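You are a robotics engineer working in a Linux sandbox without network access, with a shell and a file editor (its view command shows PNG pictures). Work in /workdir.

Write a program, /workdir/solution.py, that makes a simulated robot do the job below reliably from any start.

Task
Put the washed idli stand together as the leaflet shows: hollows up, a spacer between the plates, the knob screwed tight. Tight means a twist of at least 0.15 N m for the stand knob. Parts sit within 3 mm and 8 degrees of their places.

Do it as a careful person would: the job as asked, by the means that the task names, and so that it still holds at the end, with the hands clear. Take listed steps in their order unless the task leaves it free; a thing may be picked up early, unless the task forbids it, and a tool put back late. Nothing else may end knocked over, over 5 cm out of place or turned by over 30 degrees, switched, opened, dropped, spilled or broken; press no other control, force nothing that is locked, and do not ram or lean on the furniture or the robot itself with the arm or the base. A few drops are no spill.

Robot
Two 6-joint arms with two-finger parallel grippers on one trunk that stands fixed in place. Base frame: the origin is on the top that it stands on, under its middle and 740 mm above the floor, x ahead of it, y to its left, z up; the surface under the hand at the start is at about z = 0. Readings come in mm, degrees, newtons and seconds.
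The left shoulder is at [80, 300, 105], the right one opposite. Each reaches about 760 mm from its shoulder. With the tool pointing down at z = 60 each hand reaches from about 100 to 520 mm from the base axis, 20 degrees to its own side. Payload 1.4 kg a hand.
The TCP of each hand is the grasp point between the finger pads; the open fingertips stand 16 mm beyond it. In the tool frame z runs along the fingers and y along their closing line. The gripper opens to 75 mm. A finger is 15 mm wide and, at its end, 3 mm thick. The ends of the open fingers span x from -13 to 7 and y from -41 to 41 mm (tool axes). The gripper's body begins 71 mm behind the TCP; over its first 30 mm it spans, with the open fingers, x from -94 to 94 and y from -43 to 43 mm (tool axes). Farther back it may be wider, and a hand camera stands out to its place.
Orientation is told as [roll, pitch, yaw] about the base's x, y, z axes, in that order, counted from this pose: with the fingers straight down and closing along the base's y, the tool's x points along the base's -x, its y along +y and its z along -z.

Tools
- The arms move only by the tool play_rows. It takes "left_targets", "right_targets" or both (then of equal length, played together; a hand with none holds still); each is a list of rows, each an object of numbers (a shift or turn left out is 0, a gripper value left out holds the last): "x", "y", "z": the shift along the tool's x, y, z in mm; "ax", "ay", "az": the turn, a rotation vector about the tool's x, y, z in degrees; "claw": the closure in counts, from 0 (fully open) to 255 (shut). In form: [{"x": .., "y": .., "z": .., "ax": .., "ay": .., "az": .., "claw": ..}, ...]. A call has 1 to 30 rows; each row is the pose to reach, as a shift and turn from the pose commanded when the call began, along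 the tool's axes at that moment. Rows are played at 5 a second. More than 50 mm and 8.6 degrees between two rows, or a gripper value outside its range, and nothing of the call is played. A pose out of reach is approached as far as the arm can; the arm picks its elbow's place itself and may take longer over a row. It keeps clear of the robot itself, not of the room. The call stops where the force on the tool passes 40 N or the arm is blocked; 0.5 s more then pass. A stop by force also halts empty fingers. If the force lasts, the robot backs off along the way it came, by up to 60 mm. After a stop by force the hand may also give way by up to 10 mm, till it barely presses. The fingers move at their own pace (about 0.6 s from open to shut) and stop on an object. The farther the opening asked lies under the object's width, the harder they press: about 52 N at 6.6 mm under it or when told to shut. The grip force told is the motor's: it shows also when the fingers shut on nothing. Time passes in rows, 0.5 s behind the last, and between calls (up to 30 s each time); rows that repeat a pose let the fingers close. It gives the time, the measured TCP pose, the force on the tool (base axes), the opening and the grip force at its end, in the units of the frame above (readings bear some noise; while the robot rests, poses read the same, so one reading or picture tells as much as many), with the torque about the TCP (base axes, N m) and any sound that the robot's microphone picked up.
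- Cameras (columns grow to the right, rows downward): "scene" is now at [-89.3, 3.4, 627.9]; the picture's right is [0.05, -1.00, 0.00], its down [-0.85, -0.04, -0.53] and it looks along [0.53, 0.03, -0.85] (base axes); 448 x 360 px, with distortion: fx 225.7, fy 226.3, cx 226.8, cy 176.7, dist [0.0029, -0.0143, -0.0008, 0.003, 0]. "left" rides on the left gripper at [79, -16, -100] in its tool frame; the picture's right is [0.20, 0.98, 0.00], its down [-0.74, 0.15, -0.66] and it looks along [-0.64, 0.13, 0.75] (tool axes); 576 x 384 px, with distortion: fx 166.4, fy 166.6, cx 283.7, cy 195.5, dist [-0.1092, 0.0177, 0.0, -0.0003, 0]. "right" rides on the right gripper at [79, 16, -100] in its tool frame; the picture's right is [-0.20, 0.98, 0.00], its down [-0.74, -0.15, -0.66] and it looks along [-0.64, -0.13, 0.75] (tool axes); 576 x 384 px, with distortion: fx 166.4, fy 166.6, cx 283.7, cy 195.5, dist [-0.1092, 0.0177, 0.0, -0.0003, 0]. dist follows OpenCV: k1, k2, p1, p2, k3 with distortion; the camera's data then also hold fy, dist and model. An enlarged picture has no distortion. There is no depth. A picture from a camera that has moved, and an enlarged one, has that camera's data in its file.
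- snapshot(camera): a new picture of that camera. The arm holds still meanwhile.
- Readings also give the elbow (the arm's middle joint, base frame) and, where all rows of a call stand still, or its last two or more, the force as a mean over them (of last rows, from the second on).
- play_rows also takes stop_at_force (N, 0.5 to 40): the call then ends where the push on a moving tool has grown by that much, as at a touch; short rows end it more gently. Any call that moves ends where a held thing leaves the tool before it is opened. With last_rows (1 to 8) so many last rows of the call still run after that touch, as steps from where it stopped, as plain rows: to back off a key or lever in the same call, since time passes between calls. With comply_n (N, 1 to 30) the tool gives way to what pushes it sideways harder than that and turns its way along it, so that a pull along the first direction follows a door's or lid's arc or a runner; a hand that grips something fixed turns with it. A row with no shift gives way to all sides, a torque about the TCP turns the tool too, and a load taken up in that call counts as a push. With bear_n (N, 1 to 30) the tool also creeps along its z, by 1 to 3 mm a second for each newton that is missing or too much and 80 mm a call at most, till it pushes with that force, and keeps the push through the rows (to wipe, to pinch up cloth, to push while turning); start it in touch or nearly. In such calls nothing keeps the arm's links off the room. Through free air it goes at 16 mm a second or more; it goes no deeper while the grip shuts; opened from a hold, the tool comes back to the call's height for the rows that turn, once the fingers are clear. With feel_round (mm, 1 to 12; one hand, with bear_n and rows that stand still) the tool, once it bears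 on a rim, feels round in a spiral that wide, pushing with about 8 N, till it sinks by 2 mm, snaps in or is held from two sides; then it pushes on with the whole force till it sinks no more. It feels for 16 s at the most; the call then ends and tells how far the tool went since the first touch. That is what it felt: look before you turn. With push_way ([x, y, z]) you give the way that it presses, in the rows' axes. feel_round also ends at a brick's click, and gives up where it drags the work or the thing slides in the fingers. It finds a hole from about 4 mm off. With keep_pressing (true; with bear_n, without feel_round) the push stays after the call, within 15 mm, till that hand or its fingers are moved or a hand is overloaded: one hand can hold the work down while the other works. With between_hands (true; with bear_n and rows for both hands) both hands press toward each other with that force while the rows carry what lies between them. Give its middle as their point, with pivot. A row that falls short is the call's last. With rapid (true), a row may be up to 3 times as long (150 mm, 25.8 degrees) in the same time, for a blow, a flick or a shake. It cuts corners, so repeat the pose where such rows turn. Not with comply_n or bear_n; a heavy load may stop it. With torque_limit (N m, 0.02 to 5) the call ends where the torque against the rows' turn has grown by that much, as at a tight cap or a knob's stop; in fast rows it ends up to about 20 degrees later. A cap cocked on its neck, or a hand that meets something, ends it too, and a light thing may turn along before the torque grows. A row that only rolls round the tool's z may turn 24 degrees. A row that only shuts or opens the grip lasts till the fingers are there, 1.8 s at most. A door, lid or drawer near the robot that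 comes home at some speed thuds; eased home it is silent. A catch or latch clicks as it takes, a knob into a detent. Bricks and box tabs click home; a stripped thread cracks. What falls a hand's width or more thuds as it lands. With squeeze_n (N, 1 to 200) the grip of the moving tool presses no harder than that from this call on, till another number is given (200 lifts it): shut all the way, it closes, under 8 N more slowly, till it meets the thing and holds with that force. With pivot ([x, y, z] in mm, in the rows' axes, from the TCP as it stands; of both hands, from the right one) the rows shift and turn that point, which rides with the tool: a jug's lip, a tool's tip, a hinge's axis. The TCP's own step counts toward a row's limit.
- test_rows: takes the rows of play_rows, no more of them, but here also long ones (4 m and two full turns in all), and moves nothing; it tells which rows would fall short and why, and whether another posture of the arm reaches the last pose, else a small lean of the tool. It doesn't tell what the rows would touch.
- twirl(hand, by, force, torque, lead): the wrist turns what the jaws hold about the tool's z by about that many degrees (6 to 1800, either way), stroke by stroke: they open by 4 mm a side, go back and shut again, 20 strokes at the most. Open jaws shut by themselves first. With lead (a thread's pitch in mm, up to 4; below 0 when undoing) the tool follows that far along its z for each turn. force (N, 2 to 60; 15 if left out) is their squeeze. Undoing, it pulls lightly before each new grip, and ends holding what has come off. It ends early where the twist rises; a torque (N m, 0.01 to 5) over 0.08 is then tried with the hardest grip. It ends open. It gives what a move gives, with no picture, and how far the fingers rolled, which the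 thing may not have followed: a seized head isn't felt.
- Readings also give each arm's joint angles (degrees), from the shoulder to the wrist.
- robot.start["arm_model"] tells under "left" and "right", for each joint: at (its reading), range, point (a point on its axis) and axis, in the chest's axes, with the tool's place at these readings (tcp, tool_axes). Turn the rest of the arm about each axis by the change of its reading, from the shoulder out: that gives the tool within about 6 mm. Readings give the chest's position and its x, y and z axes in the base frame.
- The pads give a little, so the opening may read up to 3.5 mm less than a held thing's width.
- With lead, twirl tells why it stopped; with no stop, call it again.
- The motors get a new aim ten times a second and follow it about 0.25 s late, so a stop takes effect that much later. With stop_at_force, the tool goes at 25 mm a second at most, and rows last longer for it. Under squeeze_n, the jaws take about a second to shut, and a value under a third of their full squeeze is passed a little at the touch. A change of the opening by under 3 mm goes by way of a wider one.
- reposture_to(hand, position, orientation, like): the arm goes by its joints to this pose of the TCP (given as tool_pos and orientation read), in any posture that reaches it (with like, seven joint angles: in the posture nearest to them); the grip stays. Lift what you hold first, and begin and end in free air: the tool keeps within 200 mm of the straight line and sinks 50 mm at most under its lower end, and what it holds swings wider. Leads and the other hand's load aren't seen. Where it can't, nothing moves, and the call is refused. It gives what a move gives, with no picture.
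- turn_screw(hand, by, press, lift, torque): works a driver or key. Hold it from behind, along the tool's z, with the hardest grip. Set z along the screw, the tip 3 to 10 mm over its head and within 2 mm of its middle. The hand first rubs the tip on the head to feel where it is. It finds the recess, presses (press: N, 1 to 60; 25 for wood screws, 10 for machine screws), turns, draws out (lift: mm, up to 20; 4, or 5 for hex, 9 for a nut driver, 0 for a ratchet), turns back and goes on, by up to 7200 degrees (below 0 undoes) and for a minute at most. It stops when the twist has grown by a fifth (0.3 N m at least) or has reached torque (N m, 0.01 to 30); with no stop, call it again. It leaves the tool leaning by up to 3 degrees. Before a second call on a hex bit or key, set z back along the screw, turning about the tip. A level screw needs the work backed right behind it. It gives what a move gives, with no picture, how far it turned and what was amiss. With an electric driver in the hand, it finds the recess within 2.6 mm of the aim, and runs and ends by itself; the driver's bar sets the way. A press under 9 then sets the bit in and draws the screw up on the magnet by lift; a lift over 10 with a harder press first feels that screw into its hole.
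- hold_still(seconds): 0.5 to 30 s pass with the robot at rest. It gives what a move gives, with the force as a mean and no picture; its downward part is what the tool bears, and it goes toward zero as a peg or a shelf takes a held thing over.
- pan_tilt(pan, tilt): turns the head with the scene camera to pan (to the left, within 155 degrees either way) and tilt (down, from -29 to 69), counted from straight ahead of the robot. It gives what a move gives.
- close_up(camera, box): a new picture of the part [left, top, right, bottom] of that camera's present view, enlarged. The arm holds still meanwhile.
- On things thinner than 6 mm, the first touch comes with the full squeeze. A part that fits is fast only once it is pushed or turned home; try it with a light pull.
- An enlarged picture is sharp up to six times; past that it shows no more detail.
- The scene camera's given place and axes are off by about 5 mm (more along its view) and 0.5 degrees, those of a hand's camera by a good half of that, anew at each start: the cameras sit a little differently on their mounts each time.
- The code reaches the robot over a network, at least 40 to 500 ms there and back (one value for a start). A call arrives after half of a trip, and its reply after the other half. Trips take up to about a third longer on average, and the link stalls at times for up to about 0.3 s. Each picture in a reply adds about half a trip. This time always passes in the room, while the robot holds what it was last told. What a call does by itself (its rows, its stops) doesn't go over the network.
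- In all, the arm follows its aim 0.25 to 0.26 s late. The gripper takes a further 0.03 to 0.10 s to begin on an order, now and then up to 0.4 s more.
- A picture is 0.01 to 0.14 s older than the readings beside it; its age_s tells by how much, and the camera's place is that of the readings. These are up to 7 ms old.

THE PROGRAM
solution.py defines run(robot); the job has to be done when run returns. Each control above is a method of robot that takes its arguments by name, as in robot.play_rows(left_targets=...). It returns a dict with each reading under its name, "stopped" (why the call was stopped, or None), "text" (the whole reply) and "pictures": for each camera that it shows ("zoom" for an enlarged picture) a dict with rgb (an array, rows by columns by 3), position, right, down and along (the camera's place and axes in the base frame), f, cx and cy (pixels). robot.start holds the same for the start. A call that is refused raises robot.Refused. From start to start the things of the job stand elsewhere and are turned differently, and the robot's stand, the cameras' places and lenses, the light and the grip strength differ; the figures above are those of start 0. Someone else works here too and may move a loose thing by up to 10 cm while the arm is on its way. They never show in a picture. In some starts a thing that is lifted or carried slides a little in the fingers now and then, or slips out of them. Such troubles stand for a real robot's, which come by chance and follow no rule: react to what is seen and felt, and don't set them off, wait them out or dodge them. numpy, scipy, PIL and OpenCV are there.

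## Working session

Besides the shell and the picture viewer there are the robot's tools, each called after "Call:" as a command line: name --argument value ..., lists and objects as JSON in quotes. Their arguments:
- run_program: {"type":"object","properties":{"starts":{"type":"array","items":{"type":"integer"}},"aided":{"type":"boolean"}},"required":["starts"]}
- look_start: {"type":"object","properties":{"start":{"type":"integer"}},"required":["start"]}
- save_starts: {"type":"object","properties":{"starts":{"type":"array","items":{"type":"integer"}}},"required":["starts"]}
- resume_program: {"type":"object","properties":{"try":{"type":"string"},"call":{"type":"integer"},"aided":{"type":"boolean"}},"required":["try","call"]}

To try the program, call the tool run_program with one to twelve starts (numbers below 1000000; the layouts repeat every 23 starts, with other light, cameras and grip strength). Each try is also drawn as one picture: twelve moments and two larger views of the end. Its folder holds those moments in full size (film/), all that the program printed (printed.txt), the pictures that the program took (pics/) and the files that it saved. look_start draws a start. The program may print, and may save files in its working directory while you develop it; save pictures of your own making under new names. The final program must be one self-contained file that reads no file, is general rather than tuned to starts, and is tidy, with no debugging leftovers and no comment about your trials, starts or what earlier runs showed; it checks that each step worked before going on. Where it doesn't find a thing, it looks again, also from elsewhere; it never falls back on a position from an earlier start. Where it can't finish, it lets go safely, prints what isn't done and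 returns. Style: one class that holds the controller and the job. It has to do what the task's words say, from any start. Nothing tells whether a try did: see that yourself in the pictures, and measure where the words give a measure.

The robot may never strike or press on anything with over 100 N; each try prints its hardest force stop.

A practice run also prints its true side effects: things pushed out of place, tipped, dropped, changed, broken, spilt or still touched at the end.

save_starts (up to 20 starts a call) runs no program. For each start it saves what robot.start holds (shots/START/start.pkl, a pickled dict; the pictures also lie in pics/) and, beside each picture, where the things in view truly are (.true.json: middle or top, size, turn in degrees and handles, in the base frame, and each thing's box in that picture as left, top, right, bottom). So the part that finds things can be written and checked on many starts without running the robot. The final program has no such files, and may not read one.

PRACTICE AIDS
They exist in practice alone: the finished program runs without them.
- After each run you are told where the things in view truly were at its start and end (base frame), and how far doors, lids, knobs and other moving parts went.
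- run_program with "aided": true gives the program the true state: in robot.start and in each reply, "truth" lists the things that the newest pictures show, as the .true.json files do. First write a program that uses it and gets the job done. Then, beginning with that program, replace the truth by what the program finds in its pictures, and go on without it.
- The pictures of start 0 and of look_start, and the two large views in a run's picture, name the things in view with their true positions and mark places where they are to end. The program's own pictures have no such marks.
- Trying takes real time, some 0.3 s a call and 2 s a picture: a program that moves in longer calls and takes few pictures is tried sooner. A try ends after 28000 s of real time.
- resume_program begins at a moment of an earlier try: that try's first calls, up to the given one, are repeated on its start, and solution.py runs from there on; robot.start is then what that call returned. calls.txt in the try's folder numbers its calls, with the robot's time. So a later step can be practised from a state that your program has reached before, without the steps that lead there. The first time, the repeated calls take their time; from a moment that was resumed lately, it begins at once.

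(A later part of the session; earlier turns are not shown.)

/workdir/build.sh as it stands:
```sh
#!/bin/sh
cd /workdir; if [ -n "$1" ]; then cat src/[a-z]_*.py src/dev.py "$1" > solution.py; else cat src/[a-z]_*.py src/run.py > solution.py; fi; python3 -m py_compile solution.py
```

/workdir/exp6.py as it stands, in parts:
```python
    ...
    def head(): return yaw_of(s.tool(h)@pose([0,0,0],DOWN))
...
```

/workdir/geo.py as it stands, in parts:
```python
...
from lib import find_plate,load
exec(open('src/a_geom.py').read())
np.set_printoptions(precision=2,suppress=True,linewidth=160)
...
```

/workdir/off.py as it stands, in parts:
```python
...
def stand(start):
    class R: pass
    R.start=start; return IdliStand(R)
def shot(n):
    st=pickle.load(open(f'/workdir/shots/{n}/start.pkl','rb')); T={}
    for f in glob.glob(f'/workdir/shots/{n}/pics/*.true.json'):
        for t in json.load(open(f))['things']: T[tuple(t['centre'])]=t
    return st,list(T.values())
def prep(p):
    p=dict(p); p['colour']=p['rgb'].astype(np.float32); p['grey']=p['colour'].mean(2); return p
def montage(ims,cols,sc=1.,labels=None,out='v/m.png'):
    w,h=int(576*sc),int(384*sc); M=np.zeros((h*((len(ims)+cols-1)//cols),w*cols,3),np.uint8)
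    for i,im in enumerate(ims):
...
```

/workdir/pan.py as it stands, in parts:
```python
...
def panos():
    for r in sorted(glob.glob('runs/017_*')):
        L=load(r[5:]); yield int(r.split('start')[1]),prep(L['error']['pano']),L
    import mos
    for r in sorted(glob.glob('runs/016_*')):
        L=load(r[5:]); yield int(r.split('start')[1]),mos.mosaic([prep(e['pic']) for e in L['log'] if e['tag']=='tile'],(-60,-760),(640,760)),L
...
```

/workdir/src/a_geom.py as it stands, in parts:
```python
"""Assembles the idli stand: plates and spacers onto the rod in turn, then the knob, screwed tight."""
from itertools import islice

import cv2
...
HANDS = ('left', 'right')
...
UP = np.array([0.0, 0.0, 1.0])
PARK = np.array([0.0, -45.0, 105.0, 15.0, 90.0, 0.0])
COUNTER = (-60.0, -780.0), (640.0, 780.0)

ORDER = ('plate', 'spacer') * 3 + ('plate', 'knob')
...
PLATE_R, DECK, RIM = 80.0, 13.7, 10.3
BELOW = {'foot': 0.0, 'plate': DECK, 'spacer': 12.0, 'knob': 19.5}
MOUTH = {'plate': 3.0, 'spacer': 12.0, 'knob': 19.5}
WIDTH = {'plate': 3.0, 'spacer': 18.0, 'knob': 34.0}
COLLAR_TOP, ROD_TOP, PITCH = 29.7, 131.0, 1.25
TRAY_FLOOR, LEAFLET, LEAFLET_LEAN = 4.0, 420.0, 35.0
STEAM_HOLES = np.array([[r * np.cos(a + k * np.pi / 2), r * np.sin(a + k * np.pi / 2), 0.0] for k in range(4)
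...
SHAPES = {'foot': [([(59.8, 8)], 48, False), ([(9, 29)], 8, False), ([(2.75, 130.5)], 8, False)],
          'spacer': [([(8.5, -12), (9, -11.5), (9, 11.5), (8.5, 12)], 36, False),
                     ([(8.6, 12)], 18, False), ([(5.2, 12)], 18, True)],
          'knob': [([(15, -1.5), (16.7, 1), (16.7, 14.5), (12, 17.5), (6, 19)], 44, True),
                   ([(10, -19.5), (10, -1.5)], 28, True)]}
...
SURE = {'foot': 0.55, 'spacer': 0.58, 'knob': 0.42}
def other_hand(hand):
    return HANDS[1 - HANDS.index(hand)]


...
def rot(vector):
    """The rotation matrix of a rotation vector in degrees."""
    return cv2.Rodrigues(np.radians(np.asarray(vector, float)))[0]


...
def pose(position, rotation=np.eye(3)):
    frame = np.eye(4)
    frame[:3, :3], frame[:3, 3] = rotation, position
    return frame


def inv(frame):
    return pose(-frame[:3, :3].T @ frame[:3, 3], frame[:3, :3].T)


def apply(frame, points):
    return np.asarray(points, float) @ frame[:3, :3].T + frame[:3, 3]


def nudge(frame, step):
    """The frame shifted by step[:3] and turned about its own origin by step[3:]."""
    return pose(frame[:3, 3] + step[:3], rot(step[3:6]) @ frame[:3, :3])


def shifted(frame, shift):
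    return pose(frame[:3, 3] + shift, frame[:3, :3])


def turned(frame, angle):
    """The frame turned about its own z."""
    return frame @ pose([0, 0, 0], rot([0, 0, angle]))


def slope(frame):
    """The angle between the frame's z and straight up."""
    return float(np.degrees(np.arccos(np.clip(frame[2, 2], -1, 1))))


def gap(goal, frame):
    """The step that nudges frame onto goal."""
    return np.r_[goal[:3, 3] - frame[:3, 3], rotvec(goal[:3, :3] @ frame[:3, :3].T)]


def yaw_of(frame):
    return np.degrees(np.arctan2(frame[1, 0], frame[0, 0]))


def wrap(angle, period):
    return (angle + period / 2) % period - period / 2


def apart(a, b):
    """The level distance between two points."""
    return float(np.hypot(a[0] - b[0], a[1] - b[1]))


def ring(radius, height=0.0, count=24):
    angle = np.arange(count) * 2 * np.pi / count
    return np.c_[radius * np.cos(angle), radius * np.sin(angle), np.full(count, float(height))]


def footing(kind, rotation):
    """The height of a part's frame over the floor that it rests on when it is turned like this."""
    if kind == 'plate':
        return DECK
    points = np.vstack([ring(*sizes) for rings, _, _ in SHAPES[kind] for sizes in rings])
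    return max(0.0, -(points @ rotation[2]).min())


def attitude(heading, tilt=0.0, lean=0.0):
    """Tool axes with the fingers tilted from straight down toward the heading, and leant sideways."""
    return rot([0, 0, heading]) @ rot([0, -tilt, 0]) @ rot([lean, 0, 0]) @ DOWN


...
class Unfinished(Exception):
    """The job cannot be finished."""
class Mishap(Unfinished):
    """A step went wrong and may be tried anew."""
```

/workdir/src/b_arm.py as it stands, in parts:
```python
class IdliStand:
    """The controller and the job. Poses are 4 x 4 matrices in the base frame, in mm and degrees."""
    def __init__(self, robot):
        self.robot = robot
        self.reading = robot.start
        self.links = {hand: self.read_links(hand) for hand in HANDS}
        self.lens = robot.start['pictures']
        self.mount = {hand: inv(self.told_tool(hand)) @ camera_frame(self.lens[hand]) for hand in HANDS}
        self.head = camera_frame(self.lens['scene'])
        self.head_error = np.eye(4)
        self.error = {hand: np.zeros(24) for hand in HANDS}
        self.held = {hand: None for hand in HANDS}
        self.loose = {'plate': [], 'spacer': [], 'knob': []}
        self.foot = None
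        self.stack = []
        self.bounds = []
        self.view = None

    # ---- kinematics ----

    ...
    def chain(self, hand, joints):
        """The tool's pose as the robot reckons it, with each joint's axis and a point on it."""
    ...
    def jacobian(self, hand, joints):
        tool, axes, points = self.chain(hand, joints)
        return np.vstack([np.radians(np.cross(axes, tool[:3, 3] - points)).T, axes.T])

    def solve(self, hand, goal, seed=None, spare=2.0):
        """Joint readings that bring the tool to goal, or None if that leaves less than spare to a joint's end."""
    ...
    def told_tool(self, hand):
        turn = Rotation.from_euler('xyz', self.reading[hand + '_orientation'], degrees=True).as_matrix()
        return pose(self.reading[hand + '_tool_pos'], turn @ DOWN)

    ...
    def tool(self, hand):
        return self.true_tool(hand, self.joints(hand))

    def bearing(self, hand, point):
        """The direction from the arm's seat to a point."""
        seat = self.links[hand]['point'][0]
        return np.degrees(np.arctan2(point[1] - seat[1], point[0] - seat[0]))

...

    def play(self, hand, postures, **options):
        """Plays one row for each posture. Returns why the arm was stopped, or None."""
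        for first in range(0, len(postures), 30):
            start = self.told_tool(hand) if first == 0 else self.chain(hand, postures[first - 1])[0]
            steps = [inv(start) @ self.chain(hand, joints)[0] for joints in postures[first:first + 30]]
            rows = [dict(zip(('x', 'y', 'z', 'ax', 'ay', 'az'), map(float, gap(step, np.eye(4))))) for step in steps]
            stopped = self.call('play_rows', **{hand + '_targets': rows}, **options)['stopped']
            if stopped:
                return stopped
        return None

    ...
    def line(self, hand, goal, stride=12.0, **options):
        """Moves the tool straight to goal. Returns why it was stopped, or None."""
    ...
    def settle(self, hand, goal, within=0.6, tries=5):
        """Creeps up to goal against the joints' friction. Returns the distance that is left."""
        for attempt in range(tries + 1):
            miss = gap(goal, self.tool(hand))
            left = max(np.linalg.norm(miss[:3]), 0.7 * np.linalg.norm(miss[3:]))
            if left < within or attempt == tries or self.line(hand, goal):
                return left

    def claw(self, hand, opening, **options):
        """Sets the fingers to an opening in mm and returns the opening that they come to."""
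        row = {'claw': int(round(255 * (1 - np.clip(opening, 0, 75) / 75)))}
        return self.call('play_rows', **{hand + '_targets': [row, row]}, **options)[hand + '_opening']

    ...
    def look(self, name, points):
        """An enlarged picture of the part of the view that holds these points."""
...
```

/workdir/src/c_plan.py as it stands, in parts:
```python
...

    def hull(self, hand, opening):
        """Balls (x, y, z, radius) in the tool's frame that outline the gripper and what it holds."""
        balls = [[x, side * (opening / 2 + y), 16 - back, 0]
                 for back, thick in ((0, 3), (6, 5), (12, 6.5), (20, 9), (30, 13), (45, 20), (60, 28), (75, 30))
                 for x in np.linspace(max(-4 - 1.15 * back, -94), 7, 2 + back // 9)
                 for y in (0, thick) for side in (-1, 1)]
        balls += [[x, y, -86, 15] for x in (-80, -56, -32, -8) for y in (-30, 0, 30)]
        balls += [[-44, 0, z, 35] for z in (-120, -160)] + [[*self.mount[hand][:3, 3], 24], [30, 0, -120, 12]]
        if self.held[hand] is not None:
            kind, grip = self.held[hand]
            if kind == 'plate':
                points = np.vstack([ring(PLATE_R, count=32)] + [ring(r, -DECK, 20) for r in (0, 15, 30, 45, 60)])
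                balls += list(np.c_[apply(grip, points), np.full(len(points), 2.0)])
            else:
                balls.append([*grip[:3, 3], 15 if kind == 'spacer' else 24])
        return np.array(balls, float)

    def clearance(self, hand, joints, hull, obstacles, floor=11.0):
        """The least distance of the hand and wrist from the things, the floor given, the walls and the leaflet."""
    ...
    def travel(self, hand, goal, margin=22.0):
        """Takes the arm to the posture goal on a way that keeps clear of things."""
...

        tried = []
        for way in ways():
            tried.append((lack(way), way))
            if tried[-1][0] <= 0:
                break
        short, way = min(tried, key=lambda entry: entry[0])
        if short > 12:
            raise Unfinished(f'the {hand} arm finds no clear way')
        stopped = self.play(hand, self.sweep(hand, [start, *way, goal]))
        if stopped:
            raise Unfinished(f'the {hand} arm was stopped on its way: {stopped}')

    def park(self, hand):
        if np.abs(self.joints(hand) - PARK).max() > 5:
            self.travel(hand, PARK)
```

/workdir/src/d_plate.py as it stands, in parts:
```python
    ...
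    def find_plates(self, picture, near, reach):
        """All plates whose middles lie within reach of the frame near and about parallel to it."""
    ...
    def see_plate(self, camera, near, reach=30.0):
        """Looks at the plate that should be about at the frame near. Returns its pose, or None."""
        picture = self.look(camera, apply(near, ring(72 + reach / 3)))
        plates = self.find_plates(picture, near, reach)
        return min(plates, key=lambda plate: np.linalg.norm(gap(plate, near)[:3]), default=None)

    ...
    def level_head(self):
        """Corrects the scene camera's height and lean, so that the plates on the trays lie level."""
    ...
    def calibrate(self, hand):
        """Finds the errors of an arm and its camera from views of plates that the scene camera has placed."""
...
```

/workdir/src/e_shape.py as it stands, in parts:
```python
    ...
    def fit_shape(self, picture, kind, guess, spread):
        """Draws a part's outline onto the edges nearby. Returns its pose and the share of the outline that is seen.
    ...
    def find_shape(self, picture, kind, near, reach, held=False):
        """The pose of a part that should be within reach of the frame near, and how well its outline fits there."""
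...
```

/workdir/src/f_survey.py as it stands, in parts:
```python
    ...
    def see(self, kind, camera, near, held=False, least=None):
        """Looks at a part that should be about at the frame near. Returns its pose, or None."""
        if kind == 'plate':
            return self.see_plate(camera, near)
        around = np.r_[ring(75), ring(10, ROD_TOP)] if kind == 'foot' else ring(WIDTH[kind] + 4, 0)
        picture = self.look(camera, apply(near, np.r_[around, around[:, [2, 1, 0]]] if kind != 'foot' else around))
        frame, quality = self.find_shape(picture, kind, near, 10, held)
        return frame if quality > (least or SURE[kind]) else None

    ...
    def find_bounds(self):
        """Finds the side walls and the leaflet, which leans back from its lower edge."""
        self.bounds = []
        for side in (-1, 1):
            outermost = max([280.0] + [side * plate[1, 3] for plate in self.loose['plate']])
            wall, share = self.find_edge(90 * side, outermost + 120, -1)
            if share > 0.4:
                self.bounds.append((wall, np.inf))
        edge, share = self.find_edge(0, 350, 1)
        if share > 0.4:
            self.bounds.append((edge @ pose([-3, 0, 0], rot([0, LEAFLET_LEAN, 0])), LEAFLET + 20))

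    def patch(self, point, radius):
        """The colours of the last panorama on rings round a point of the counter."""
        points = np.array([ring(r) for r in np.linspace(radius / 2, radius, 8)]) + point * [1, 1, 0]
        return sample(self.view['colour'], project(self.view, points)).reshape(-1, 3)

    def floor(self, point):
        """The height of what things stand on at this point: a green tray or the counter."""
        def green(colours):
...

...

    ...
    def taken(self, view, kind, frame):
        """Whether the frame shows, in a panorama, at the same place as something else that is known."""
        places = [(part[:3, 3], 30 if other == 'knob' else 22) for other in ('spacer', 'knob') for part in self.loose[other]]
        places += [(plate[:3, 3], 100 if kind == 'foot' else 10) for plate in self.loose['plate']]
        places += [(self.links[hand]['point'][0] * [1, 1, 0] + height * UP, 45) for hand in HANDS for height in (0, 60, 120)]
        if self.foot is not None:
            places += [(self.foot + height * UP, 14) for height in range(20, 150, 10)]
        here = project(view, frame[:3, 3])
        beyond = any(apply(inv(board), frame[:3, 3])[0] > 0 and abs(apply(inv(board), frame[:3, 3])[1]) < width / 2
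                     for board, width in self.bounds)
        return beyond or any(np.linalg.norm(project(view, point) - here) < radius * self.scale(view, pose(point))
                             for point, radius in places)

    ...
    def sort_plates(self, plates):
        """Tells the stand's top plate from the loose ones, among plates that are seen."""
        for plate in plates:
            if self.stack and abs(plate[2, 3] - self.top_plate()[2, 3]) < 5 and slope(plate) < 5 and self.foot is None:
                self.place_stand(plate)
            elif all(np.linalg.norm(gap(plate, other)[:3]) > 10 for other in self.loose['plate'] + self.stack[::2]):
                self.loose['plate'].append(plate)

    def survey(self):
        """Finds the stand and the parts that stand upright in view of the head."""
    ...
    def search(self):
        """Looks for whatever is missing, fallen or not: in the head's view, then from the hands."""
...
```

```bash
cd /workdir
python3 - <<'E'
s=open('src/f_survey.py').read()
s=s.replace("if share > 0.4:","if share > 0.7:").replace("pose([-3, 0, 0], rot","pose([-8, 0, 0], rot")
s=s.replace('''        around = np.r_[ring(75), ring(10, ROD_TOP)] if kind == 'foot' else ring(WIDTH[kind] + 4, 0)
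        picture = self.look(camera, apply(near, np.r_[around, around[:, [2, 1, 0]]] if kind != 'foot' else around))
        frame, quality = self.find_shape(picture, kind, near, 10, held)
''','''        around = np.vstack([ring(radius + 12, height * 1.3) for rings, _, _ in SHAPES[kind] for radius, height in rings])
        frame, quality = self.find_shape(self.look(camera, apply(near, around)), kind, near, 10, held)
''')
s=s.replace('''abs(plate[2, 3] - self.top_plate()[2, 3]) < 5 and slope(plate) < 5 and self.foot is None''','''abs(plate[2, 3] - self.top_deck()) < 5 and slope(plate) < 5 and self.foot is None''')
s=s.replace("self.foot + height * UP, 14","self.foot + height * UP, 10").replace("range(20, 150, 10)","range(20, 140, 10)")
open('src/f_survey.py','w').write(s)
s=open('src/b_arm.py').read()
s=s.replace('''    def play(self, hand, postures, **options):
        """Plays one row for each posture. Returns why the arm was stopped, or None."""
        for first in range(0, len(postures), 30):
            start = self.told_tool(hand) if first == 0 else self.chain(hand, postures[first - 1])[0]
''','''    def play(self, hand, postures, since=None, **options):
        """Plays one row for each posture, counted from the present one or from since. Returns why it stopped, or None."""
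        for first in range(0, len(postures), 30):
            before = postures[first - 1] if first else since
            start = self.told_tool(hand) if before is None else self.chain(hand, before)[0]
''')
s=s.replace("        self.view = None\n","        self.view = None\n        self.origin = None\n")
open('src/b_arm.py','w').write(s)
s=open('src/c_plan.py').read()
s=s.replace("raise Unfinished(f'the {hand} arm finds","raise Mishap(f'the {hand} arm finds").replace("raise Unfinished(f'the {hand} arm was","raise Mishap(f'the {hand} arm was")
open('src/c_plan.py','w').write(s)
s=open('src/a_geom.py').read()
s=s.replace("COUNTER = ","STIFFNESS = np.array([80.0, 80.0, 80.0, 10.0, 10.0, 10.0])  # of the joints, in N m / rad\nPAD = np.array([1.5, 0.0, 9.0])  # where the fingers pinch, in the tool's frame\nCOUNTER = ")
s=s.replace("TRAY_FLOOR, LEAFLET","FIRST_DECK, STOREY, KNOB_PLAY = 32.7, 27.0, 7.6\nTRAY_FLOOR, LEAFLET")
s=s.replace("COLLAR_TOP, ROD_TOP, PITCH = 29.7, 131.0, 1.25","ROD_TOP, PITCH = 131.0, 1.25")
open('src/a_geom.py','w').write(s)
E
cat > src/g_plan.py <<'E'
    # ---- the stand ----

    def top_plate(self):
        return self.stack[(len(self.stack) - 1) // 2 * 2]

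    def top_deck(self):
        """The height that the deck of the stand's top plate should have."""
        return FIRST_DECK + (len(self.stack) - 1) // 2 * STOREY

    def place_stand(self, seen):
        """Notes where the foot or the top plate is seen. The foot's z keeps that camera's error in height."""
        if self.stack:
            self.stack[(len(self.stack) - 1) // 2 * 2] = seen
        self.foot = seen[:3, 3] - (self.top_deck() * UP if self.stack else 0)

    def see_stand(self, camera):
        return self.see('plate', camera, self.top_plate()) if self.stack else self.see('foot', camera, pose(self.foot))

    def locate_stand(self, camera):
        """Measures the stand's place anew. Returns whether it is still about where it was."""
        seen = self.see_stand(camera)
        if seen is None or slope(seen) > 4 or abs(seen[2, 3] - (self.top_deck() if self.stack else 0)) > 7:
            return False
        self.place_stand(seen)
        return True

    def seat(self, kind):
        """Where the next part belongs; the knob, where it meets the thread."""
        height = self.top_deck() + (STOREY if kind == 'plate' else BELOW[kind]) + KNOB_PLAY * (kind == 'knob')
        return pose(self.foot + height * UP, rot([0, 0, yaw_of(self.top_plate()) + 45 if self.stack else 0]))

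    # ---- choosing grips ----

    @staticmethod
    def grips(kind):
        """The ways to hold an upright part, as poses of the tool in its frame, each with its tilt."""
        for tilt in (14, 22, 30, 38) if kind == 'plate' else (22, 30, 38):
            axes = attitude(0, tilt)
            if kind == 'plate':
                yield from ((tilt, pose([0, side * 78, 7.5] - axes @ [2.5, 0, 11], axes)) for side in (-1, 1))
            else:
                yield tilt, pose(HOLD[kind] * UP - axes @ PAD, axes)

    def ease(self, hand, tool, rise, hull, obstacles, floor=3.0):
        """A score for how well the arm works between this pose and one higher by rise; -inf if it cannot."""
        heading = np.degrees(np.arctan2(-tool[0, 1], tool[1, 1]))
        if abs(wrap(heading - self.bearing(hand, tool[:3, 3]), 360)) > 115:
            return -np.inf
        high = self.solve(hand, shifted(tool, rise * UP), spare=3)
        low = None if high is None else self.solve(hand, tool, high, spare=3)
        if low is None:
            return -np.inf
        room = min(self.clearance(hand, joints, hull, obstacles, floor) for joints in (low, high))
        if room < 2.5:
            return -np.inf
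        spare = min(self.spare(hand, joints) for joints in (low, high))
        return min(spare, 12) / 8 + min(room, 20) / 10 - (low[5] / 90) ** 2 - ((low[4] - 90) / 50) ** 2

    def put_scores(self, hand, kind, grip, target, part=None):
        """How well a part in this grip can be put at target, for each turn of the target by ten degrees more."""
        on_stand = apart(target[:3, 3], self.foot) < 10
        rise = self.foot[2] + ROD_TOP + HOVER + BELOW[kind] - target[2, 3] if on_stand else 40
        hull = self.hull(hand, WIDTH[kind] + 16, loaded=False)
        obstacles = self.obstacles([part, self.foot] if on_stand else [part])
        tools = [spun(target, 10 * step) @ grip for step in range(36)]
        scores = np.array([self.ease(hand, tool, rise, hull, obstacles) for tool in tools])
        if kind == 'plate':  # The hand should not hide the plate from the head.
            away = (target - self.head)[:2, 3] / apart(target[:3, 3], self.head[:3, 3])
            scores += [np.clip((tool - target)[:2, 3] @ away / 40, -2, 0.5) for tool in tools]
        return scores

    def around(self, part):
        """The obstacles to a hand that takes this part, which may lie in a plate or hang on the rod."""
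        plates = self.loose['plate'] + self.stack[::2]
        under = [plate for plate in plates if apart(plate[:3, 3], part[:3, 3]) < 70 and plate[2, 3] < part[2, 3] + 12]
        return self.obstacles([part, *under] + [self.foot] * self.on_rod(part))

    def on_rod(self, part):
        return self.foot is not None and apart(part[:3, 3], self.foot) < 6

    def lift_for(self, kind, part):
        return ROD_TOP + HOVER + BELOW[kind] - part[2, 3] if self.on_rod(part) else 40.0

    def plan(self, hand, kind, part, target, staggered=False):
        """The best grip for taking an upright part to target, and its score."""
        hull, obstacles, steps = self.hull(hand, WIDTH[kind] + 16), self.around(part), np.arange(36)
        best = -np.inf, None
        if max(apart(frame[:3, 3], self.links[hand]['point'][0]) for frame in (part, target)) > 640:
            return best
        for tilt, grip in self.grips(kind):
            puts = self.put_scores(hand, kind, grip, target, part)
            if puts.max() == -np.inf:
                continue
            picks = np.array([self.ease(hand, turned(part, 10 * step) @ grip, self.lift_for(kind, part), hull, obstacles)
                              for step in steps])
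            scores = np.where(staggered * (steps[:, None] - steps) % 9, -np.inf, picks[:, None] + puts - tilt / 25)
            if scores.max() > best[0]:
                best = scores.max(), turned(np.eye(4), 10 * scores.max(axis=1).argmax()) @ grip
        return best

    def aim(self, hand, target, staggered=False):
        """The target, turned about the vertical as best suits the hand with the part that it holds."""
        kind, grip = self.held[hand]
        scores = self.put_scores(hand, kind, inv(grip), target)
        scores[staggered * np.arange(36) % 9 > 0] = -np.inf
        if scores.max() == -np.inf:
            raise Mishap(f'the {hand} arm cannot bring the {kind} to its place')
        return spun(target, 10 * scores.argmax())

    def free_spots(self, kind, part):
        """Level, empty places between the arms where a part can be set down, the handiest first."""
        radius = PLATE_R if kind == 'plate' else 22
        obstacles, spots = self.obstacles([part]), []
        for x, y in np.mgrid[90:460:20, -260:261:20].reshape(2, -1).T:
            point = np.array([x, y, 0.0])
            room = (np.linalg.norm(obstacles[:, :2] - point[:2], axis=1) - obstacles[:, 2]).min() - radius
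            floors = {self.floor(point + more) for more in ring(radius / 2 + 5, count=8)} if room > 12 else ()
            if len(floors) == 1 and (kind == 'plate' or np.log(self.patch(point, radius) + 12).std(axis=0).max() < 0.08):
                stretch = max(apart(point, self.links[hand]['point'][0]) for hand in HANDS)
                spots.append((stretch - 2 * min(room, 70), point + floors.pop() * UP))
        chosen = []
        for _, point in sorted(spots, key=lambda spot: spot[0]):
            if all(apart(point, other) > 55 for other in chosen):
                chosen.append(point)
        return chosen[:8]

    def plan_relay(self, kind, part):
        """A hand, its grip and a place from which a hand can take the part on to the stand; or None."""
        for spot in self.free_spots(kind, part):
            target = pose(spot + BELOW[kind] * UP)
            if any(self.plan(hand, kind, target, self.seat(kind))[1] is not None for hand in HANDS):
                for hand in HANDS:
                    grip = self.plan(hand, kind, part, target)[1]
                    if grip is not None:
                        return hand, grip, target
        return None

    def plan_righting(self, kind, part):
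        """A hand, its grip and a place for setting a fallen part down as nearly upright as can be; or None."""
        along = np.degrees(np.arctan2(part[1, 2], part[0, 2]))
        options = []
        for heading, tilt, end_tilt in product((along, along + 180), (-20, -10, 0, 25, 35, 42), (-32, -26, 38, 44)):
            for flip in (np.eye(4), pose([0, 0, 0], rot([180, 0, 0]))) if kind == 'spacer' else (np.eye(4),):
                axes = attitude(heading, tilt)
                grip = inv(part) @ pose(apply(part, (HOLD[kind] if kind == 'knob' else 0) * UP) + 2 * UP - axes @ PAD, axes)
                end = pose([0, 0, 0], attitude(0, end_tilt)) @ inv(grip)
                if slope(end @ flip) < slope(part @ flip) - 45:
                    options.append((slope(end @ flip), grip, end[:3, :3]))
        spots, obstacles = self.free_spots(kind, part), self.around(part)
        for _, grip, axes in sorted(options, key=lambda option: option[0]):
            for hand in HANDS:
                if self.ease(hand, part @ grip, 40, self.hull(hand, WIDTH[kind] + 16), obstacles, floor=-3) > -np.inf:
                    for spot in spots:
                        target = pose(spot + footing(kind, axes) * UP, axes)
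                        if self.put_scores(hand, kind, grip, target, part).max() > -np.inf:
                            return hand, grip, target
        return None

E
cat > src/h_carry.py <<'E'
    # ---- carrying parts ----

    def reach(self, hand, goal, **options):
        stopped = self.line(hand, goal, **options)
        if stopped:
            raise Mishap(f'the {hand} hand was stopped: {stopped}')

    def fly(self, hand, goal):
        joints = self.solve(hand, goal, spare=0.5)
        if joints is None:
            raise Mishap(f'the {hand} arm cannot reach where it should')
        self.travel(hand, joints)

    def holds(self, hand, kind):
        return -2.5 < self.reading[hand + '_opening'] - WIDTH[kind] < 3

    def carried(self, hand):
        """The pose of the part in the hand."""
        return self.tool(hand) @ self.held[hand][1]

    def bring(self, hand, goal):
        """The tool's pose that has the part in the hand at goal."""
        return goal @ inv(self.held[hand][1])

    def pick(self, hand, kind, part, grip):
        """Takes a loose part and lifts it."""
        self.park(other_hand(hand))
        self.claw(hand, WIDTH[kind] + 14)
        self.fly(hand, shifted(part @ grip, 40 * UP))
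        seen = self.see(kind, hand, part)
        if seen is None or np.abs(gap(seen, part) / [1, 1, 1, 1.5, 1.5, 1.5]).max() > 7:
            raise Mishap(f'the {kind} is no longer where it was')
        goal = seen @ grip
        self.reach(hand, shifted(goal, 18 * UP))
        self.settle(hand, shifted(goal, 16 * UP), within=1.2, tries=2)
        self.reach(hand, shifted(goal, 2 * UP), stride=5, stop_at_force=14)
        self.settle(hand, goal, within=1.0, tries=3)
        seen = self.see(kind, hand, seen)
        if seen is None or np.abs(gap(seen @ grip, self.tool(hand)) / [1, 1, 1, 2, 2, 2]).max() > 4:
            raise Mishap(f'the {kind} is not between the fingers')
        self.claw(hand, 0, squeeze_n=200)
        if not self.holds(hand, kind):
            raise Mishap(f'the fingers missed the {kind}')
        self.held[hand], self.origin = (kind, inv(self.tool(hand)) @ seen), seen
        self.loose[kind] = [other for other in self.loose[kind] if other is not part]
        self.reach(hand, shifted(goal, (self.lift_for(kind, part) - 5) * UP))
        self.check_grip(hand)

    def check_grip(self, hand):
        """Makes sure that the part is still held, and measures how it sits in the fingers."""
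        kind = self.held[hand][0]
        if not self.holds(hand, kind):
            raise Mishap(f'the {kind} slipped out of the fingers')
        for camera in ('scene', hand) if kind == 'plate' else (hand,):
            seen = self.see(kind, camera, self.carried(hand), held=True)
            if seen is not None:
                self.held[hand] = kind, inv(self.tool(hand)) @ seen
                return
        raise Mishap(f'the {kind} cannot be made out in the fingers')

    def approach(self, hand, kind):
        """Carries the held part over the rod, making sure that the stand is still there. Returns the part's seat."""
        looked_from_afar = None
        for _ in range(4):
            seat = self.aim(hand, self.seat(kind), staggered=kind == 'plate' and bool(self.stack))
            self.fly(hand, self.bring(hand, pose(self.foot + (ROD_TOP + HOVER + BELOW[kind]) * UP, seat[:3, :3])))
            sightings = filter(is_found, map(self.see_stand, (hand, 'scene')))
            if any(apart(seen[:3, 3], self.foot) < 5 for seen in sightings):
                return seat
            if looked_from_afar is not None and apart(looked_from_afar, self.foot) < 3:
                return seat
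            looked_from_afar = self.foot
            self.park(hand)
            if not self.locate_stand('scene'):
                self.take_stock()
            self.check_grip(hand)
        raise Mishap('the stand is no longer where it was')

    def thread(self, hand, kind, seat):
        """Lowers the bore of the held part onto the rod's tip, trying a little to each side if it stays on top."""
        def over(height):
            return self.bring(hand, pose(self.foot + aside + (ROD_TOP + MOUTH[kind] + height) * UP, seat[:3, :3]))

        for ahead, sideways in ((0, 0), (0, 0), (2.5, 0), (-2.5, 0), (0, 2.5), (0, -2.5)):
            across = self.tool(hand)[:3, 1] * [1, 1, 0]
            aside = ahead * np.cross(across, UP) + sideways * across
            self.check_grip(hand)
            self.settle(hand, over(7), within=1.5, tries=2)
            if kind != 'plate' and not self.locate_stand(hand):
                self.locate_stand('scene')
            self.check_grip(hand)
            self.settle(hand, over(3), within=0.7)
            for height in (-1, -5, -9):
                self.reach(hand, over(height), stride=2)
            self.check_grip(hand)
            if self.carried(hand)[2, 3] < self.foot[2] + ROD_TOP + MOUTH[kind] - 4:
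                return
            self.reach(hand, over(14), stride=5)
        raise Mishap(f'the {kind} does not go onto the rod')

    def lower(self, hand, kind, target, rise):
        """Brings the held part straight down to target, lets go of it and lifts the hand by rise."""
        def level(height):
            return self.bring(hand, shifted(target, height * UP))

        way = self.carried(hand)[2, 3] - target[2, 3]
        for height in np.linspace(way, 5, int(way / 20) + 2)[1:] if way > 7 else ():
            self.reach(hand, level(height), stride=6)
        if kind == 'plate' or not self.on_rod(target):
            self.check_grip(hand)
        self.settle(hand, level(0.5), within=1.2, tries=3)
        if not self.holds(hand, kind) or np.linalg.norm(gap(target, self.carried(hand))[:3]) > 6:
            raise Mishap(f'the {kind} does not get down to its place')
        self.claw(hand, WIDTH[kind] + 14)
        self.held[hand] = None
        self.line(hand, shifted(self.tool(hand), rise * UP))

    def set_down(self, hand, target):
        """Sets the held part down on the counter or a tray."""
        kind = self.held[hand][0]
        self.fly(hand, self.bring(hand, shifted(target, 35 * UP)))
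        self.lower(hand, kind, target, rise=35)

    def seated(self, kind):
        """Looks whether the next part is in its place on the stand, and if so counts it as placed."""
        seat = self.seat(kind)
        seen = self.see(kind, 'scene', seat, least=0.33)
        if seen is None or abs(seen[2, 3] - seat[2, 3]) > 2.5 or apart(seen[:3, 3], self.foot) > (25 if kind == 'plate' else 5):
            return False
        if kind == 'plate' and (slope(seen) > 4 or self.stack and abs(yaw_of(inv(seat) @ seen)) > 5):
            return False
        self.stack.append(seen)
        if kind == 'plate':
            self.place_stand(seen)
        return True

E
cat > src/i_screw.py <<'E'
    # ---- screwing the knob ----

    def wrench(self, heading, tilt, lower=0.0):
        """The tool's pose that has the knob on the rod between the fingers."""
        axes = attitude(heading, tilt)
        return pose(self.foot + (self.stack[-1][2, 3] + HOLD['knob'] - lower) * UP - axes @ PAD, axes)

    def plan_strokes(self):
        """The hand and its tilt for turning the knob, and the headings at which a stroke begins and ends."""
        options, obstacles = [], self.obstacles([self.foot])
        for hand, tilt in product(HANDS, (22, 30, 38)):
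            middle, hull = self.bearing(hand, self.foot), self.hull(hand, 50)
            ends = []
            for way in (1, -1):
                headings = middle + way * np.arange(0, 63, 6.2)
                ends.append([middle, *takewhile(
                    lambda heading: self.ease(hand, self.wrench(heading, tilt), 14, hull, obstacles) > -np.inf, headings)][-1])
            options.append((ends[0] - ends[1] - tilt - apart(self.foot, self.links[hand]['point'][0]) / 10, hand, tilt, *ends))
        _, hand, tilt, first, last = max(options)
        if first - last < 25:
            raise Unfinished('no arm has room to turn the knob')
        return hand, tilt, first, last

    def locate_knob(self, hand):
        """Measures the stand's place and the knob's height. Returns how far the stand has turned since the last look."""
        before = self.top_plate()
        picture = self.look(hand, apply(before, ring(80)))
        plates = [plate for plate in self.find_plates(picture, before, 30) if abs(plate[2, 3] - self.top_deck()) < 7]
        if not plates:
            raise Mishap('the stand is no longer where it was')
        self.place_stand(plates[0])
        near = pose(self.foot + self.stack[-1][2, 3] * UP)
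        knob, quality = self.fit_shape(picture, 'knob', near, np.array([0.3, 0.3, 2, 0.1, 0.1, 0.1]))
        if quality > 0.3:
            self.stack[-1] = shifted(knob, -self.foot[2] * UP)
        return abs(yaw_of(inv(before) @ plates[0]))

    def arc(self, hand, tilt, start, end, lower=0.0):
        """Postures that swing the hand about the rod from one heading to another."""
        count = int(abs(end - start) / 7.5) + 1
        postures = [self.joints(hand)]
        for part in np.arange(1, count + 1) / count:
            postures.append(self.solve(hand, self.wrench(start + (end - start) * part, tilt, lower * part), postures[-1], -1))
            if postures[-1] is None:
                raise Mishap(f'the {hand} arm cannot follow the knob')
        return postures[1:]

    def heading(self, hand, near):
        across = self.tool(hand)[:3, 1]
        return near + wrap(np.degrees(np.arctan2(-across[0], across[1])) - near, 360)

    def grasp_knob(self, hand, tilt, heading, squeeze):
        """Swings the open fingers round to this heading, centres them on the knob and shuts them."""
        self.claw(hand, WIDTH['knob'] + 13)
        if self.play(hand, self.arc(hand, tilt, self.heading(hand, heading), heading)):
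            raise Mishap(f'the {hand} hand was stopped at the knob')
        self.locate_knob(hand)
        self.settle(hand, self.wrench(heading, tilt), within=1.0, tries=3)
        self.claw(hand, 0, squeeze_n=squeeze)
        if not self.holds(hand, 'knob'):
            raise Mishap('the fingers missed the knob')

    def tighten(self, hand, tilt, first, last, press):
        """Twists the knob while pressing the stand onto the counter. Returns the twist reached, in N m."""
        def pressed(joints, force):
            torques = np.degrees(self.jacobian(hand, joints)[2]) / 1000 * -force
            return joints + np.degrees(torques / STIFFNESS)

        self.grasp_knob(hand, tilt, first, 200)
        postures = [self.joints(hand), *self.arc(hand, tilt, first, last)]
        loaded = [pressed(postures[0], force) for force in np.linspace(0, press, 7)]
        stopped = self.play(hand, loaded[1:])
        idle, twist, followed, joints = self.reading[hand + '_torque'][2], 0.0, 0.0, postures[0]
        for ahead in postures[1:]:
            if stopped or twist > TWIST or followed > 4:
                break
            stopped = self.play(hand, [pressed(ahead, press)] * 2, since=pressed(joints, press))
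            joints = ahead
            twist = max(twist, self.reading[hand + '_torque'][2] - idle)
            followed += self.locate_knob(hand)
        if not stopped:
            self.play(hand, [pressed(joints, force) for force in np.linspace(press, 0, 5)[1:]], since=pressed(joints, press))
        self.claw(hand, WIDTH['knob'] + 13)
        return twist

    def screw(self):
        """Runs the knob down the thread, stroke by stroke with a light grip, and tightens it."""
        hand, tilt, first, last = self.plan_strokes()
        self.park(other_hand(hand))
        self.claw(hand, WIDTH['knob'] + 13)
        middle = float(np.clip(self.bearing(hand, self.foot), last + 28, max(first - 28, last + 28)))
        self.fly(hand, shifted(self.wrench(middle, tilt), 28 * UP))
        self.locate_knob(hand)
        self.reach(hand, self.wrench(middle, tilt), stride=5, stop_at_force=14)
        presses = [15, 15, 20, 20, 26, 26]
        for _ in range(int(4500 / (first - last))):
            self.grasp_knob(hand, tilt, first, 12)
            play = self.stack[-1][2, 3] - self.top_deck() - BELOW['knob']
            sink = PITCH * (first - last) / 360 + (3 if play > KNOB_PLAY - 1 else 0)
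            stopped = self.play(hand, self.arc(hand, tilt, first, last, sink), torque_limit=0.12)
            followed = self.locate_knob(hand)
            if (stopped or followed > 12) and play < 2.5:
                if not presses:
                    break
                if self.tighten(hand, tilt, min(first, middle + 28), max(last, middle - 28), presses.pop(0)) > 0.22:
                    self.line(hand, shifted(self.tool(hand), 25 * UP))
                    return
        raise Unfinished('the knob does not get tight')

E
cat > src/j_job.py <<'E'
    # ---- the job ----

    def take_stock(self):
        """Finds the stand and every part that is not on it yet."""
        self.survey()
        self.search()
        for hand in HANDS:
            self.park(hand)
        if self.foot is None:
            raise Mishap('the stand cannot be found')

    def prepare(self):
        """Surveys the counter and calibrates both arms on the plates."""
        self.survey()
        if not self.loose['plate']:
            raise Mishap('no plate can be found')
        for hand in HANDS:
            fitted = self.calibrate(hand)
            self.park(hand)
            seen = [self.see_plate('scene', plate) for plate in self.loose['plate']]
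            if not fitted or any(now is None or np.abs(gap(now, plate)).max() > 2 for now, plate in zip(seen, self.loose['plate'])):
                raise Mishap(f'the {hand} arm could not be calibrated')
        self.search()

    def fetch(self, kind):
        """Picks up a part of this kind with a hand that can bring it to the stand. Returns the hand."""
        def urgency(part):
            return -round(part[2, 3] / 30), is_upright(kind, part), apart(part[:3, 3], self.foot)

        for _ in range(5):
            for hand in HANDS:
                self.park(hand)
            if self.foot is None or not self.loose[kind] or not self.locate_stand('scene'):
                self.take_stock()
            seat, staggered = self.seat(kind), kind == 'plate' and bool(self.stack)
            for part in sorted(self.loose[kind], key=urgency):
                if is_upright(kind, part):
                    (_, grip), hand = max(((self.plan(hand, kind, part, seat, staggered), hand) for hand in HANDS),
                                          key=lambda option: option[0][0])
                    if grip is not None:
                        self.pick(hand, kind, part, grip)
                        return hand
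                move = self.plan_relay(kind, part) if is_upright(kind, part) else self.plan_righting(kind, part)
                if move is not None:
                    self.shift(kind, part, *move)
                    break
            else:
                raise Mishap(f'no {kind} is found within reach')
        raise Mishap(f'the {kind} cannot be brought into a good grip')

    def shift(self, kind, part, hand, grip, target):
        """Moves a loose part to a handier place and looks how it has come to rest."""
        self.pick(hand, kind, part, grip)
        target = self.aim(hand, target)
        self.set_down(hand, target)
        self.park(hand)
        standing = pose(target[:3, 3] * [1, 1, 0] + (self.floor(target[:3, 3]) + BELOW[kind]) * UP)
        seen = self.see(kind, 'scene', standing, least=None if kind == 'plate' else SURE[kind] + 0.15)
        if seen is None:
            self.take_stock()
        else:
            self.loose[kind].append(seen)

    def add(self, kind):
        """Puts the next part onto the stand."""
        hand = self.fetch(kind)
        seat = self.approach(hand, kind)
        self.thread(hand, kind, seat)
        seat = pose(self.seat(kind)[:3, 3], seat[:3, :3])
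        self.lower(hand, kind, seat, rise=30 if kind == 'plate' else ROD_TOP + 12 - seat[2, 3] + BELOW[kind])
        self.park(hand)
        if not self.seated(kind):
            raise Mishap(f'the {kind} is not in its place')

    def let_go(self):
        """Puts back what a hand still holds, and takes both hands clear."""
        for hand in HANDS:
            if self.held[hand] is not None and self.holds(hand, self.held[hand][0]):
                kind, part = self.held[hand][0], self.carried(hand)
                self.line(hand, shifted(self.tool(hand), max(0.0, self.lift_for(kind, part)) * UP))
                with suppress(Mishap):
                    self.set_down(hand, self.origin)
            self.held[hand] = None
            if np.abs(self.joints(hand) - PARK).max() > 5:
                self.claw(hand, self.reading[hand + '_opening'] + 12)
                self.line(hand, shifted(self.tool(hand), np.clip(150 - self.tool(hand)[2, 3], 20, 45) * UP))
                with suppress(Mishap):
                    self.park(hand)

    def persist(self, step, *arguments):
        """Does a step; after a mishap it takes stock and tries anew, unless the step turns out to be done."""
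        for attempt in range(ATTEMPTS):
            try:
                if attempt and step != self.prepare:
                    if step == self.add and self.foot is not None and self.seated(*arguments):
                        return
                    self.take_stock()
                return step(*arguments)
            except Mishap as mishap:
                trouble = mishap
                print(f'Trying again: {mishap}.')
                self.let_go()
        raise Unfinished(trouble)

    def run(self):
        try:
            self.persist(self.prepare)
            for kind in ORDER:
                self.persist(self.add, kind)
            self.persist(self.screw)
            for hand in HANDS:
                self.park(hand)
            print('The idli stand is put together and its knob is tight.')
        except (Unfinished, self.robot.Refused) as trouble:
            self.let_go()
            left = ', '.join(ORDER[len(self.stack):]) or 'nothing'
            print(f'Not done: {trouble}. Still to go on the stand: {left}. The knob is not known to be tight.')
E
cat > src/run.py <<'E'


def run(robot):
    IdliStand(robot).run()
E
rm src/g_carry.py
python3 - <<'E'
s=open('/workdir/src/a_geom.py').read()
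s=s.replace("from itertools import islice\n","from contextlib import suppress\nfrom itertools import islice, product, takewhile\n")
s=s.replace("ROD_TOP, PITCH = 131.0, 1.25","HOLD = {'spacer': 8.0, 'knob': 9.0}\nROD_TOP, PITCH = 131.0, 1.25\nHOVER, TWIST, ATTEMPTS = 14.0, 0.3, 6")
s=s.replace('''def slope(frame):''','''def spun(frame, angle):
    """The frame turned about the vertical through its origin."""
    return nudge(frame, np.array([0, 0, 0, 0, 0, angle]))


def slope(frame):''')
s=s.replace('''def attitude(''','''def is_upright(kind, frame):
    return kind == 'plate' or slope(frame) < 15


def attitude(''')
open('/workdir/src/a_geom.py','w').write(s)
s=open('/workdir/src/c_plan.py').read()
s=s.replace("def hull(self, hand, opening):","def hull(self, hand, opening, loaded=True):").replace("        if self.held[hand] is not None:\n","        if loaded and self.held[hand] is not None:\n")
open('/workdir/src/c_plan.py','w').write(s)
E
cat > t13.py <<'E'
from t5 import *
sel=[int(a) for a in sys.argv[1:]]
for n,v,L in panos():
    if sel and n not in sel: continue
    s=stand(L['start']); T=L['error']['T']; s.view=v; t0=time.time()
    s.loose['plate']=s.find_plates(v,pose([300,0,17.7]),900); before=s.camera('scene'); s.level_head(); v['frame']=s.camera('scene')@inv(before)@v['frame']
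    s.find_bounds(); lf=[t for t in shot(n%23)[1] if 'leaf' in t['name']][0]['centre']
    s.bounds=s.bounds[-1:]+[(pose([0,lf[1]+a*595,0],rot([0,0,a*90])),np.inf) for a in (1,-1)]
    s.foot=np.array([t['centre'] for t in T if 'foot' in t['name']][0])*[1,1,0.]
    for k in ('spacer','knob'): s.loose[k]=[pose(t['centre'],np.eye(3) if t['tilt']<20 else rot([0,0,t['yaw']+90])@rot([0,90,0])) for t in T if k in t['name']]
    out=[]
    for kind in ORDER:
        seat=s.seat(kind); st=kind=='plate' and bool(s.stack)
        if not s.loose[kind]: out.append('none'); s.stack.append(seat); continue
        part=min(s.loose[kind],key=lambda p:(is_upright(kind,p),apart(p[:3,3],s.foot)))
        if is_upright(kind,part):
            (sc,g),h=max(((s.plan(h,kind,part,seat,st),h) for h in HANDS),key=lambda o:o[0][0])
            if g is not None: out.append('%s%s%.0f/%.1f'%(kind[0],h[0].upper(),180-slope(g),sc))
            else:
                m=s.plan_relay(kind,part); out.append(kind[0]+(' RELAY %s %s'%(m[0][0],m[2][:2,3]) if m else ' FAIL %s'%part[:2,3]))
        else:
            m=s.plan_righting(kind,part); out.append('RIGHT %s %s lean %.0f pick tilt %.0f'%(m[0][0],m[2][:2,3],slope(m[2]),180-slope(part@m[1])) if m else 'RIGHT FAIL')
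        s.loose[kind]=[p for p in s.loose[kind] if p is not part]; s.stack.append(seat)
    h,t,a,b=s.plan_strokes()
    print(n,s.foot[:2],' '.join(out),'|',h[0],t,'%.0f'%(a-b),'%.0fs'%(time.time()-t0),flush=True)
E
export OMP_NUM_THREADS=1 OPENBLAS_NUM_THREADS=1; (python3 t13.py 23 24 25 26 27 28 29 30 31 32 33 > v/a.txt 2>&1 &  python3 t13.py 34 35 36 37 38 39 40 41 42 43 44 45 > v/b.txt 2>&1; wait); cat v/a.txt v/b.txt
```

```text
23 [442.  57.] pL22/6.2 sL22/5.4 pL22/6.1 sL22/5.4 pR30/5.8 sR38/4.3 pL22/6.1 kL30/5.8 | l 38 124 21s
24 [304. -78.] pR14/6.5 sL22/5.0 pL22/6.2 sR22/5.4 pR14/6.5 sL22/5.3 pL22/6.1 kR22/6.1 | r 22 124 19s
25 [160.  13.] pL14/6.4 RIGHT r [330.   0.] lean 26 pick tilt 20 pR14/6.4 sL22/5.0 pL14/6.4 sL38/3.6 pR14/6.6 kR22/6.1 | l 22 105 21s
26 [170. -24.] pR14/6.5 sR22/4.9 pL14/6.6 sL22/5.0 pR14/6.4 sR22/5.0 pL14/6.6 kR22/6.1 | r 22 112 22s
27 [362. 124.] pL14/6.5 sL22/5.0 pL14/6.4 sL22/5.0 pL14/6.0 sR38/4.4 pR30/5.8 kL38/5.5 | l 22 124 20s
28 [300. -93.] pR14/6.5 sR22/5.0 pL22/6.2 sR22/5.4 pR14/6.5 sL22/5.2 pL22/6.1 kR22/6.1 | r 22 124 16s
29 [395. -74.] pR22/6.1 sR22/5.0 pR22/6.2 sR22/5.0 pL30/5.8 sL30/4.5 pR22/6.2 kR22/6.1 | r 22 124 19s
30 [ 366. -127.] pR14/6.5 sR22/5.0 pR14/6.5 sR22/5.4 pR30/5.6 sL38/3.9 pL30/5.6 kR22/6.1 | r 22 124 15s
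31 [376. -60.] pR14/6.1 RIGHT r [190.   0.] lean 16 pick tilt 42 pR22/5.8 sR22/4.8 pR14/6.2 sL30/4.6 pL30/5.7 kR22/6.1 | r 22 124 16s
32 [425.  83.] pL22/6.2 sL22/5.0 pR38/5.4 sL22/5.4 pL22/6.2 sL22/4.7 pL22/5.8 kL30/5.8 | l 30 124 18s
33 [385.  74.] pL14/6.2 sL22/5.0 pL22/6.1 sL22/5.4 pL14/6.3 sR30/5.0 pR30/5.9 kR30/5.8 | l 22 124 20s
34 [ 260. -126.] pR14/6.5 sR30/5.0 pR14/6.6 sR38/4.7 pR14/6.5 sR22/5.0 pL22/5.9 kR22/6.1 | r 22 124 19s
35 [185. -63.] pR14/6.5 sR22/5.4 pL14/6.4 sL22/5.0 pR14/6.5 sL22/5.3 pL14/6.2 kR22/6.1 | r 22 124 20s
36 [ 273. -122.] pR14/6.6 sR22/5.0 pR22/6.2 sR22/5.0 pR14/6.5 sR22/5.4 pL22/6.0 kR22/6.1 | r 22 124 19s
37 [225.  72.] pL14/6.6 sL22/5.0 pL14/6.5 sR22/5.0 pR22/6.1 sL22/5.0 pL14/6.6 kR22/6.1 | l 22 124 20s
38 [261. -92.] pR14/6.5 sR22/4.7 pL22/6.2 sL22/5.1 pR14/6.5 sL22/5.0 pL22/6.2 kR22/6.1 | r 22 124 22s
39 [169.  30.] pL14/6.5 sL22/5.0 pR14/6.5 sR22/5.0 pL14/6.5 sL38/3.5 pR14/6.6 kR22/6.1 | l 22 118 21s
40 [155. -50.] pL14/6.6 sL22/5.4 pR14/6.3 sL22/5.3 pL14/6.4 sR22/4.9 pR14/6.6 kR22/6.1 | r 22 118 15s
41 [307. 131.] pL14/6.5 sL22/5.0 pL14/6.5 sL38/4.2 pL14/6.6 sR30/4.5 pR30/5.9 kR30/5.8 | l 22 124 15s
42 [403. -57.] pR22/6.2 sR22/5.0 pR22/6.2 sR22/5.0 pL30/5.5 sL38/4.1 none kR22/6.1 | r 30 124 11s
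43 [276. 134.] pL14/6.6 sL22/4.5 pL14/6.5 sL22/5.0 pL22/6.0 sR30/4.7 pR30/5.9 kR30/5.8 | l 22 124 16s
44 [447. -85.] pR22/6.2 sR30/4.6 pR22/6.1 sR22/4.9 pR38/5.4 sL38/4.4 pL38/5.4 kR22/5.4 | r 30 124 22s
45 [216. -81.] pR14/6.6 sR22/5.4 pR14/6.4 sL22/5.4 pL30/4.1 sR22/5.0 pR14/6.6 kR22/6.1 | r 22 124 18s
```

```bash
cd /workdir
cat > src/dev.py <<'E'
import pickle, traceback
np.set_printoptions(precision=1,suppress=True,linewidth=170)
class Dev(IdliStand):
    log=[]; calls=[]; notes=[]; tag=''; truth=None; states={}
    def say(self,*a): self.notes.append('%d %.0fs '%(self.robot._n,self.reading['time'])+' '.join(str(x) for x in a))
    def enlarge(self,name,box):
        p=super().enlarge(name,box)
        q={k:v for k,v in p.items() if k not in('colour','grey','rgb')}; q['jpg']=cv2.imencode('.jpg',p['rgb'],[cv2.IMWRITE_JPEG_QUALITY,93])[1]
        self.log.append(dict(tag=self.tag,cam=name,n=self.robot._n,pic=q,truth=self.truth,tool={h:self.tool(h) for h in HANDS},held=dict(self.held),foot=self.foot,stack=list(self.stack)))
        return p
    def call(self,control,**k):
        r=super().call(control,**k); self.truth=r.get('truth',self.truth)
        self.calls.append((self.robot._n,control,{a:b for a,b in k.items() if 'targets' not in a},{a:b for a,b in r.items() if a not in('pictures','truth','text')}))
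        if r['stopped']: self.say('  STOP',control,r['stopped'])
        snd=[l for l in r['text'].split('\n') if 'sound' in l or 'heard' in l or 'microphone' in l]
        if snd: self.say('  SND',snd)
        return r
    def see(self,kind,camera,near,held=False,least=None):
        self.tag=kind+(':held' if held else ''); self.q=None; r=super().see(kind,camera,near,held,least); self.log[-1].update(near=near,seen=r); self.tag=''
        self.say('    see',kind,camera,'held' if held else '',near[:3,3],'->',None if r is None else gap(r,near),'' if self.q is None else 'q%.2f'%self.q); return r
    def find_shape(self,*a,**k):
        r=super().find_shape(*a,**k); self.q=r[1]; return r
    def locate_knob(self,h):
        self.tag='screw'; r=super().locate_knob(h); self.tag=''
        self.say('    knob play %.1f turned %.1f'%(self.stack[-1][2,3]-self.top_deck()-19.5,r),self.foot,'F',self.reading[h+'_ft_force'],'T',self.reading[h+'_torque'],'op',self.reading[h+'_opening']); return r
    def save(self):
        pickle.dump(dict(log=self.log,start=self.robot.start,error=self.error,calls=self.calls,states=self.states,head_error=self.head_error),open('log.pkl','wb')); open('notes.txt','w').write('\n'.join(self.notes)+'\n')
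def brief(x):
    if isinstance(x,np.ndarray) and x.shape==(4,4): return '%s/%.0f'%(x[:3,3],slope(x))
    if isinstance(x,(tuple,list)): return '('+' '.join(brief(y) for y in x)+')'
    return '%.2f'%x if isinstance(x,float) else str(x)
def traced(name):
    def f(self,*a,**k):
        self.say(name,*map(brief,a))
        if name in('add','screw'): self.states[self.robot._n]={k:pickle.loads(pickle.dumps(getattr(self,k))) for k in('loose','foot','stack','bounds','head_error','error')}
        try: r=getattr(IdliStand,name)(self,*a,**k)
        except Unfinished as e:
            if not hasattr(e,'said'): e.said=1; self.say('!!',name,e)
            raise
        if name in('survey','search'): self.say('  =',self.foot,{k:brief(v) for k,v in self.loose.items()},[brief(b[0]) for b in self.bounds])
        elif r is not None: self.say('  =',name,brief(r))
        return r
    setattr(Dev,name,f)
for name in 'survey search inspect calibrate add pick approach thread lower set_down shift seated let_go screw tighten plan_strokes peer'.split(): traced(name)
E
cat > dbg.py <<'E'
def run(robot):
    s=Dev(robot)
    try: s.run()
    except Exception: s.say(traceback.format_exc()); raise
    finally: s.save()
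E
python3 - <<'E'
s=open('/workdir/off.py').read()
s=s.replace("    p=dict(p); p['colour']","    p=dict(p)\n    if 'jpg' in p: p['rgb']=cv2.imdecode(p['jpg'],1)\n    p['colour']")
open('/workdir/off.py','w').write(s)
E
./build.sh dbg.py; df -h /workdir | tail -1
```

```text
/dev/vda        252G  2.7G   79G   4% /
```

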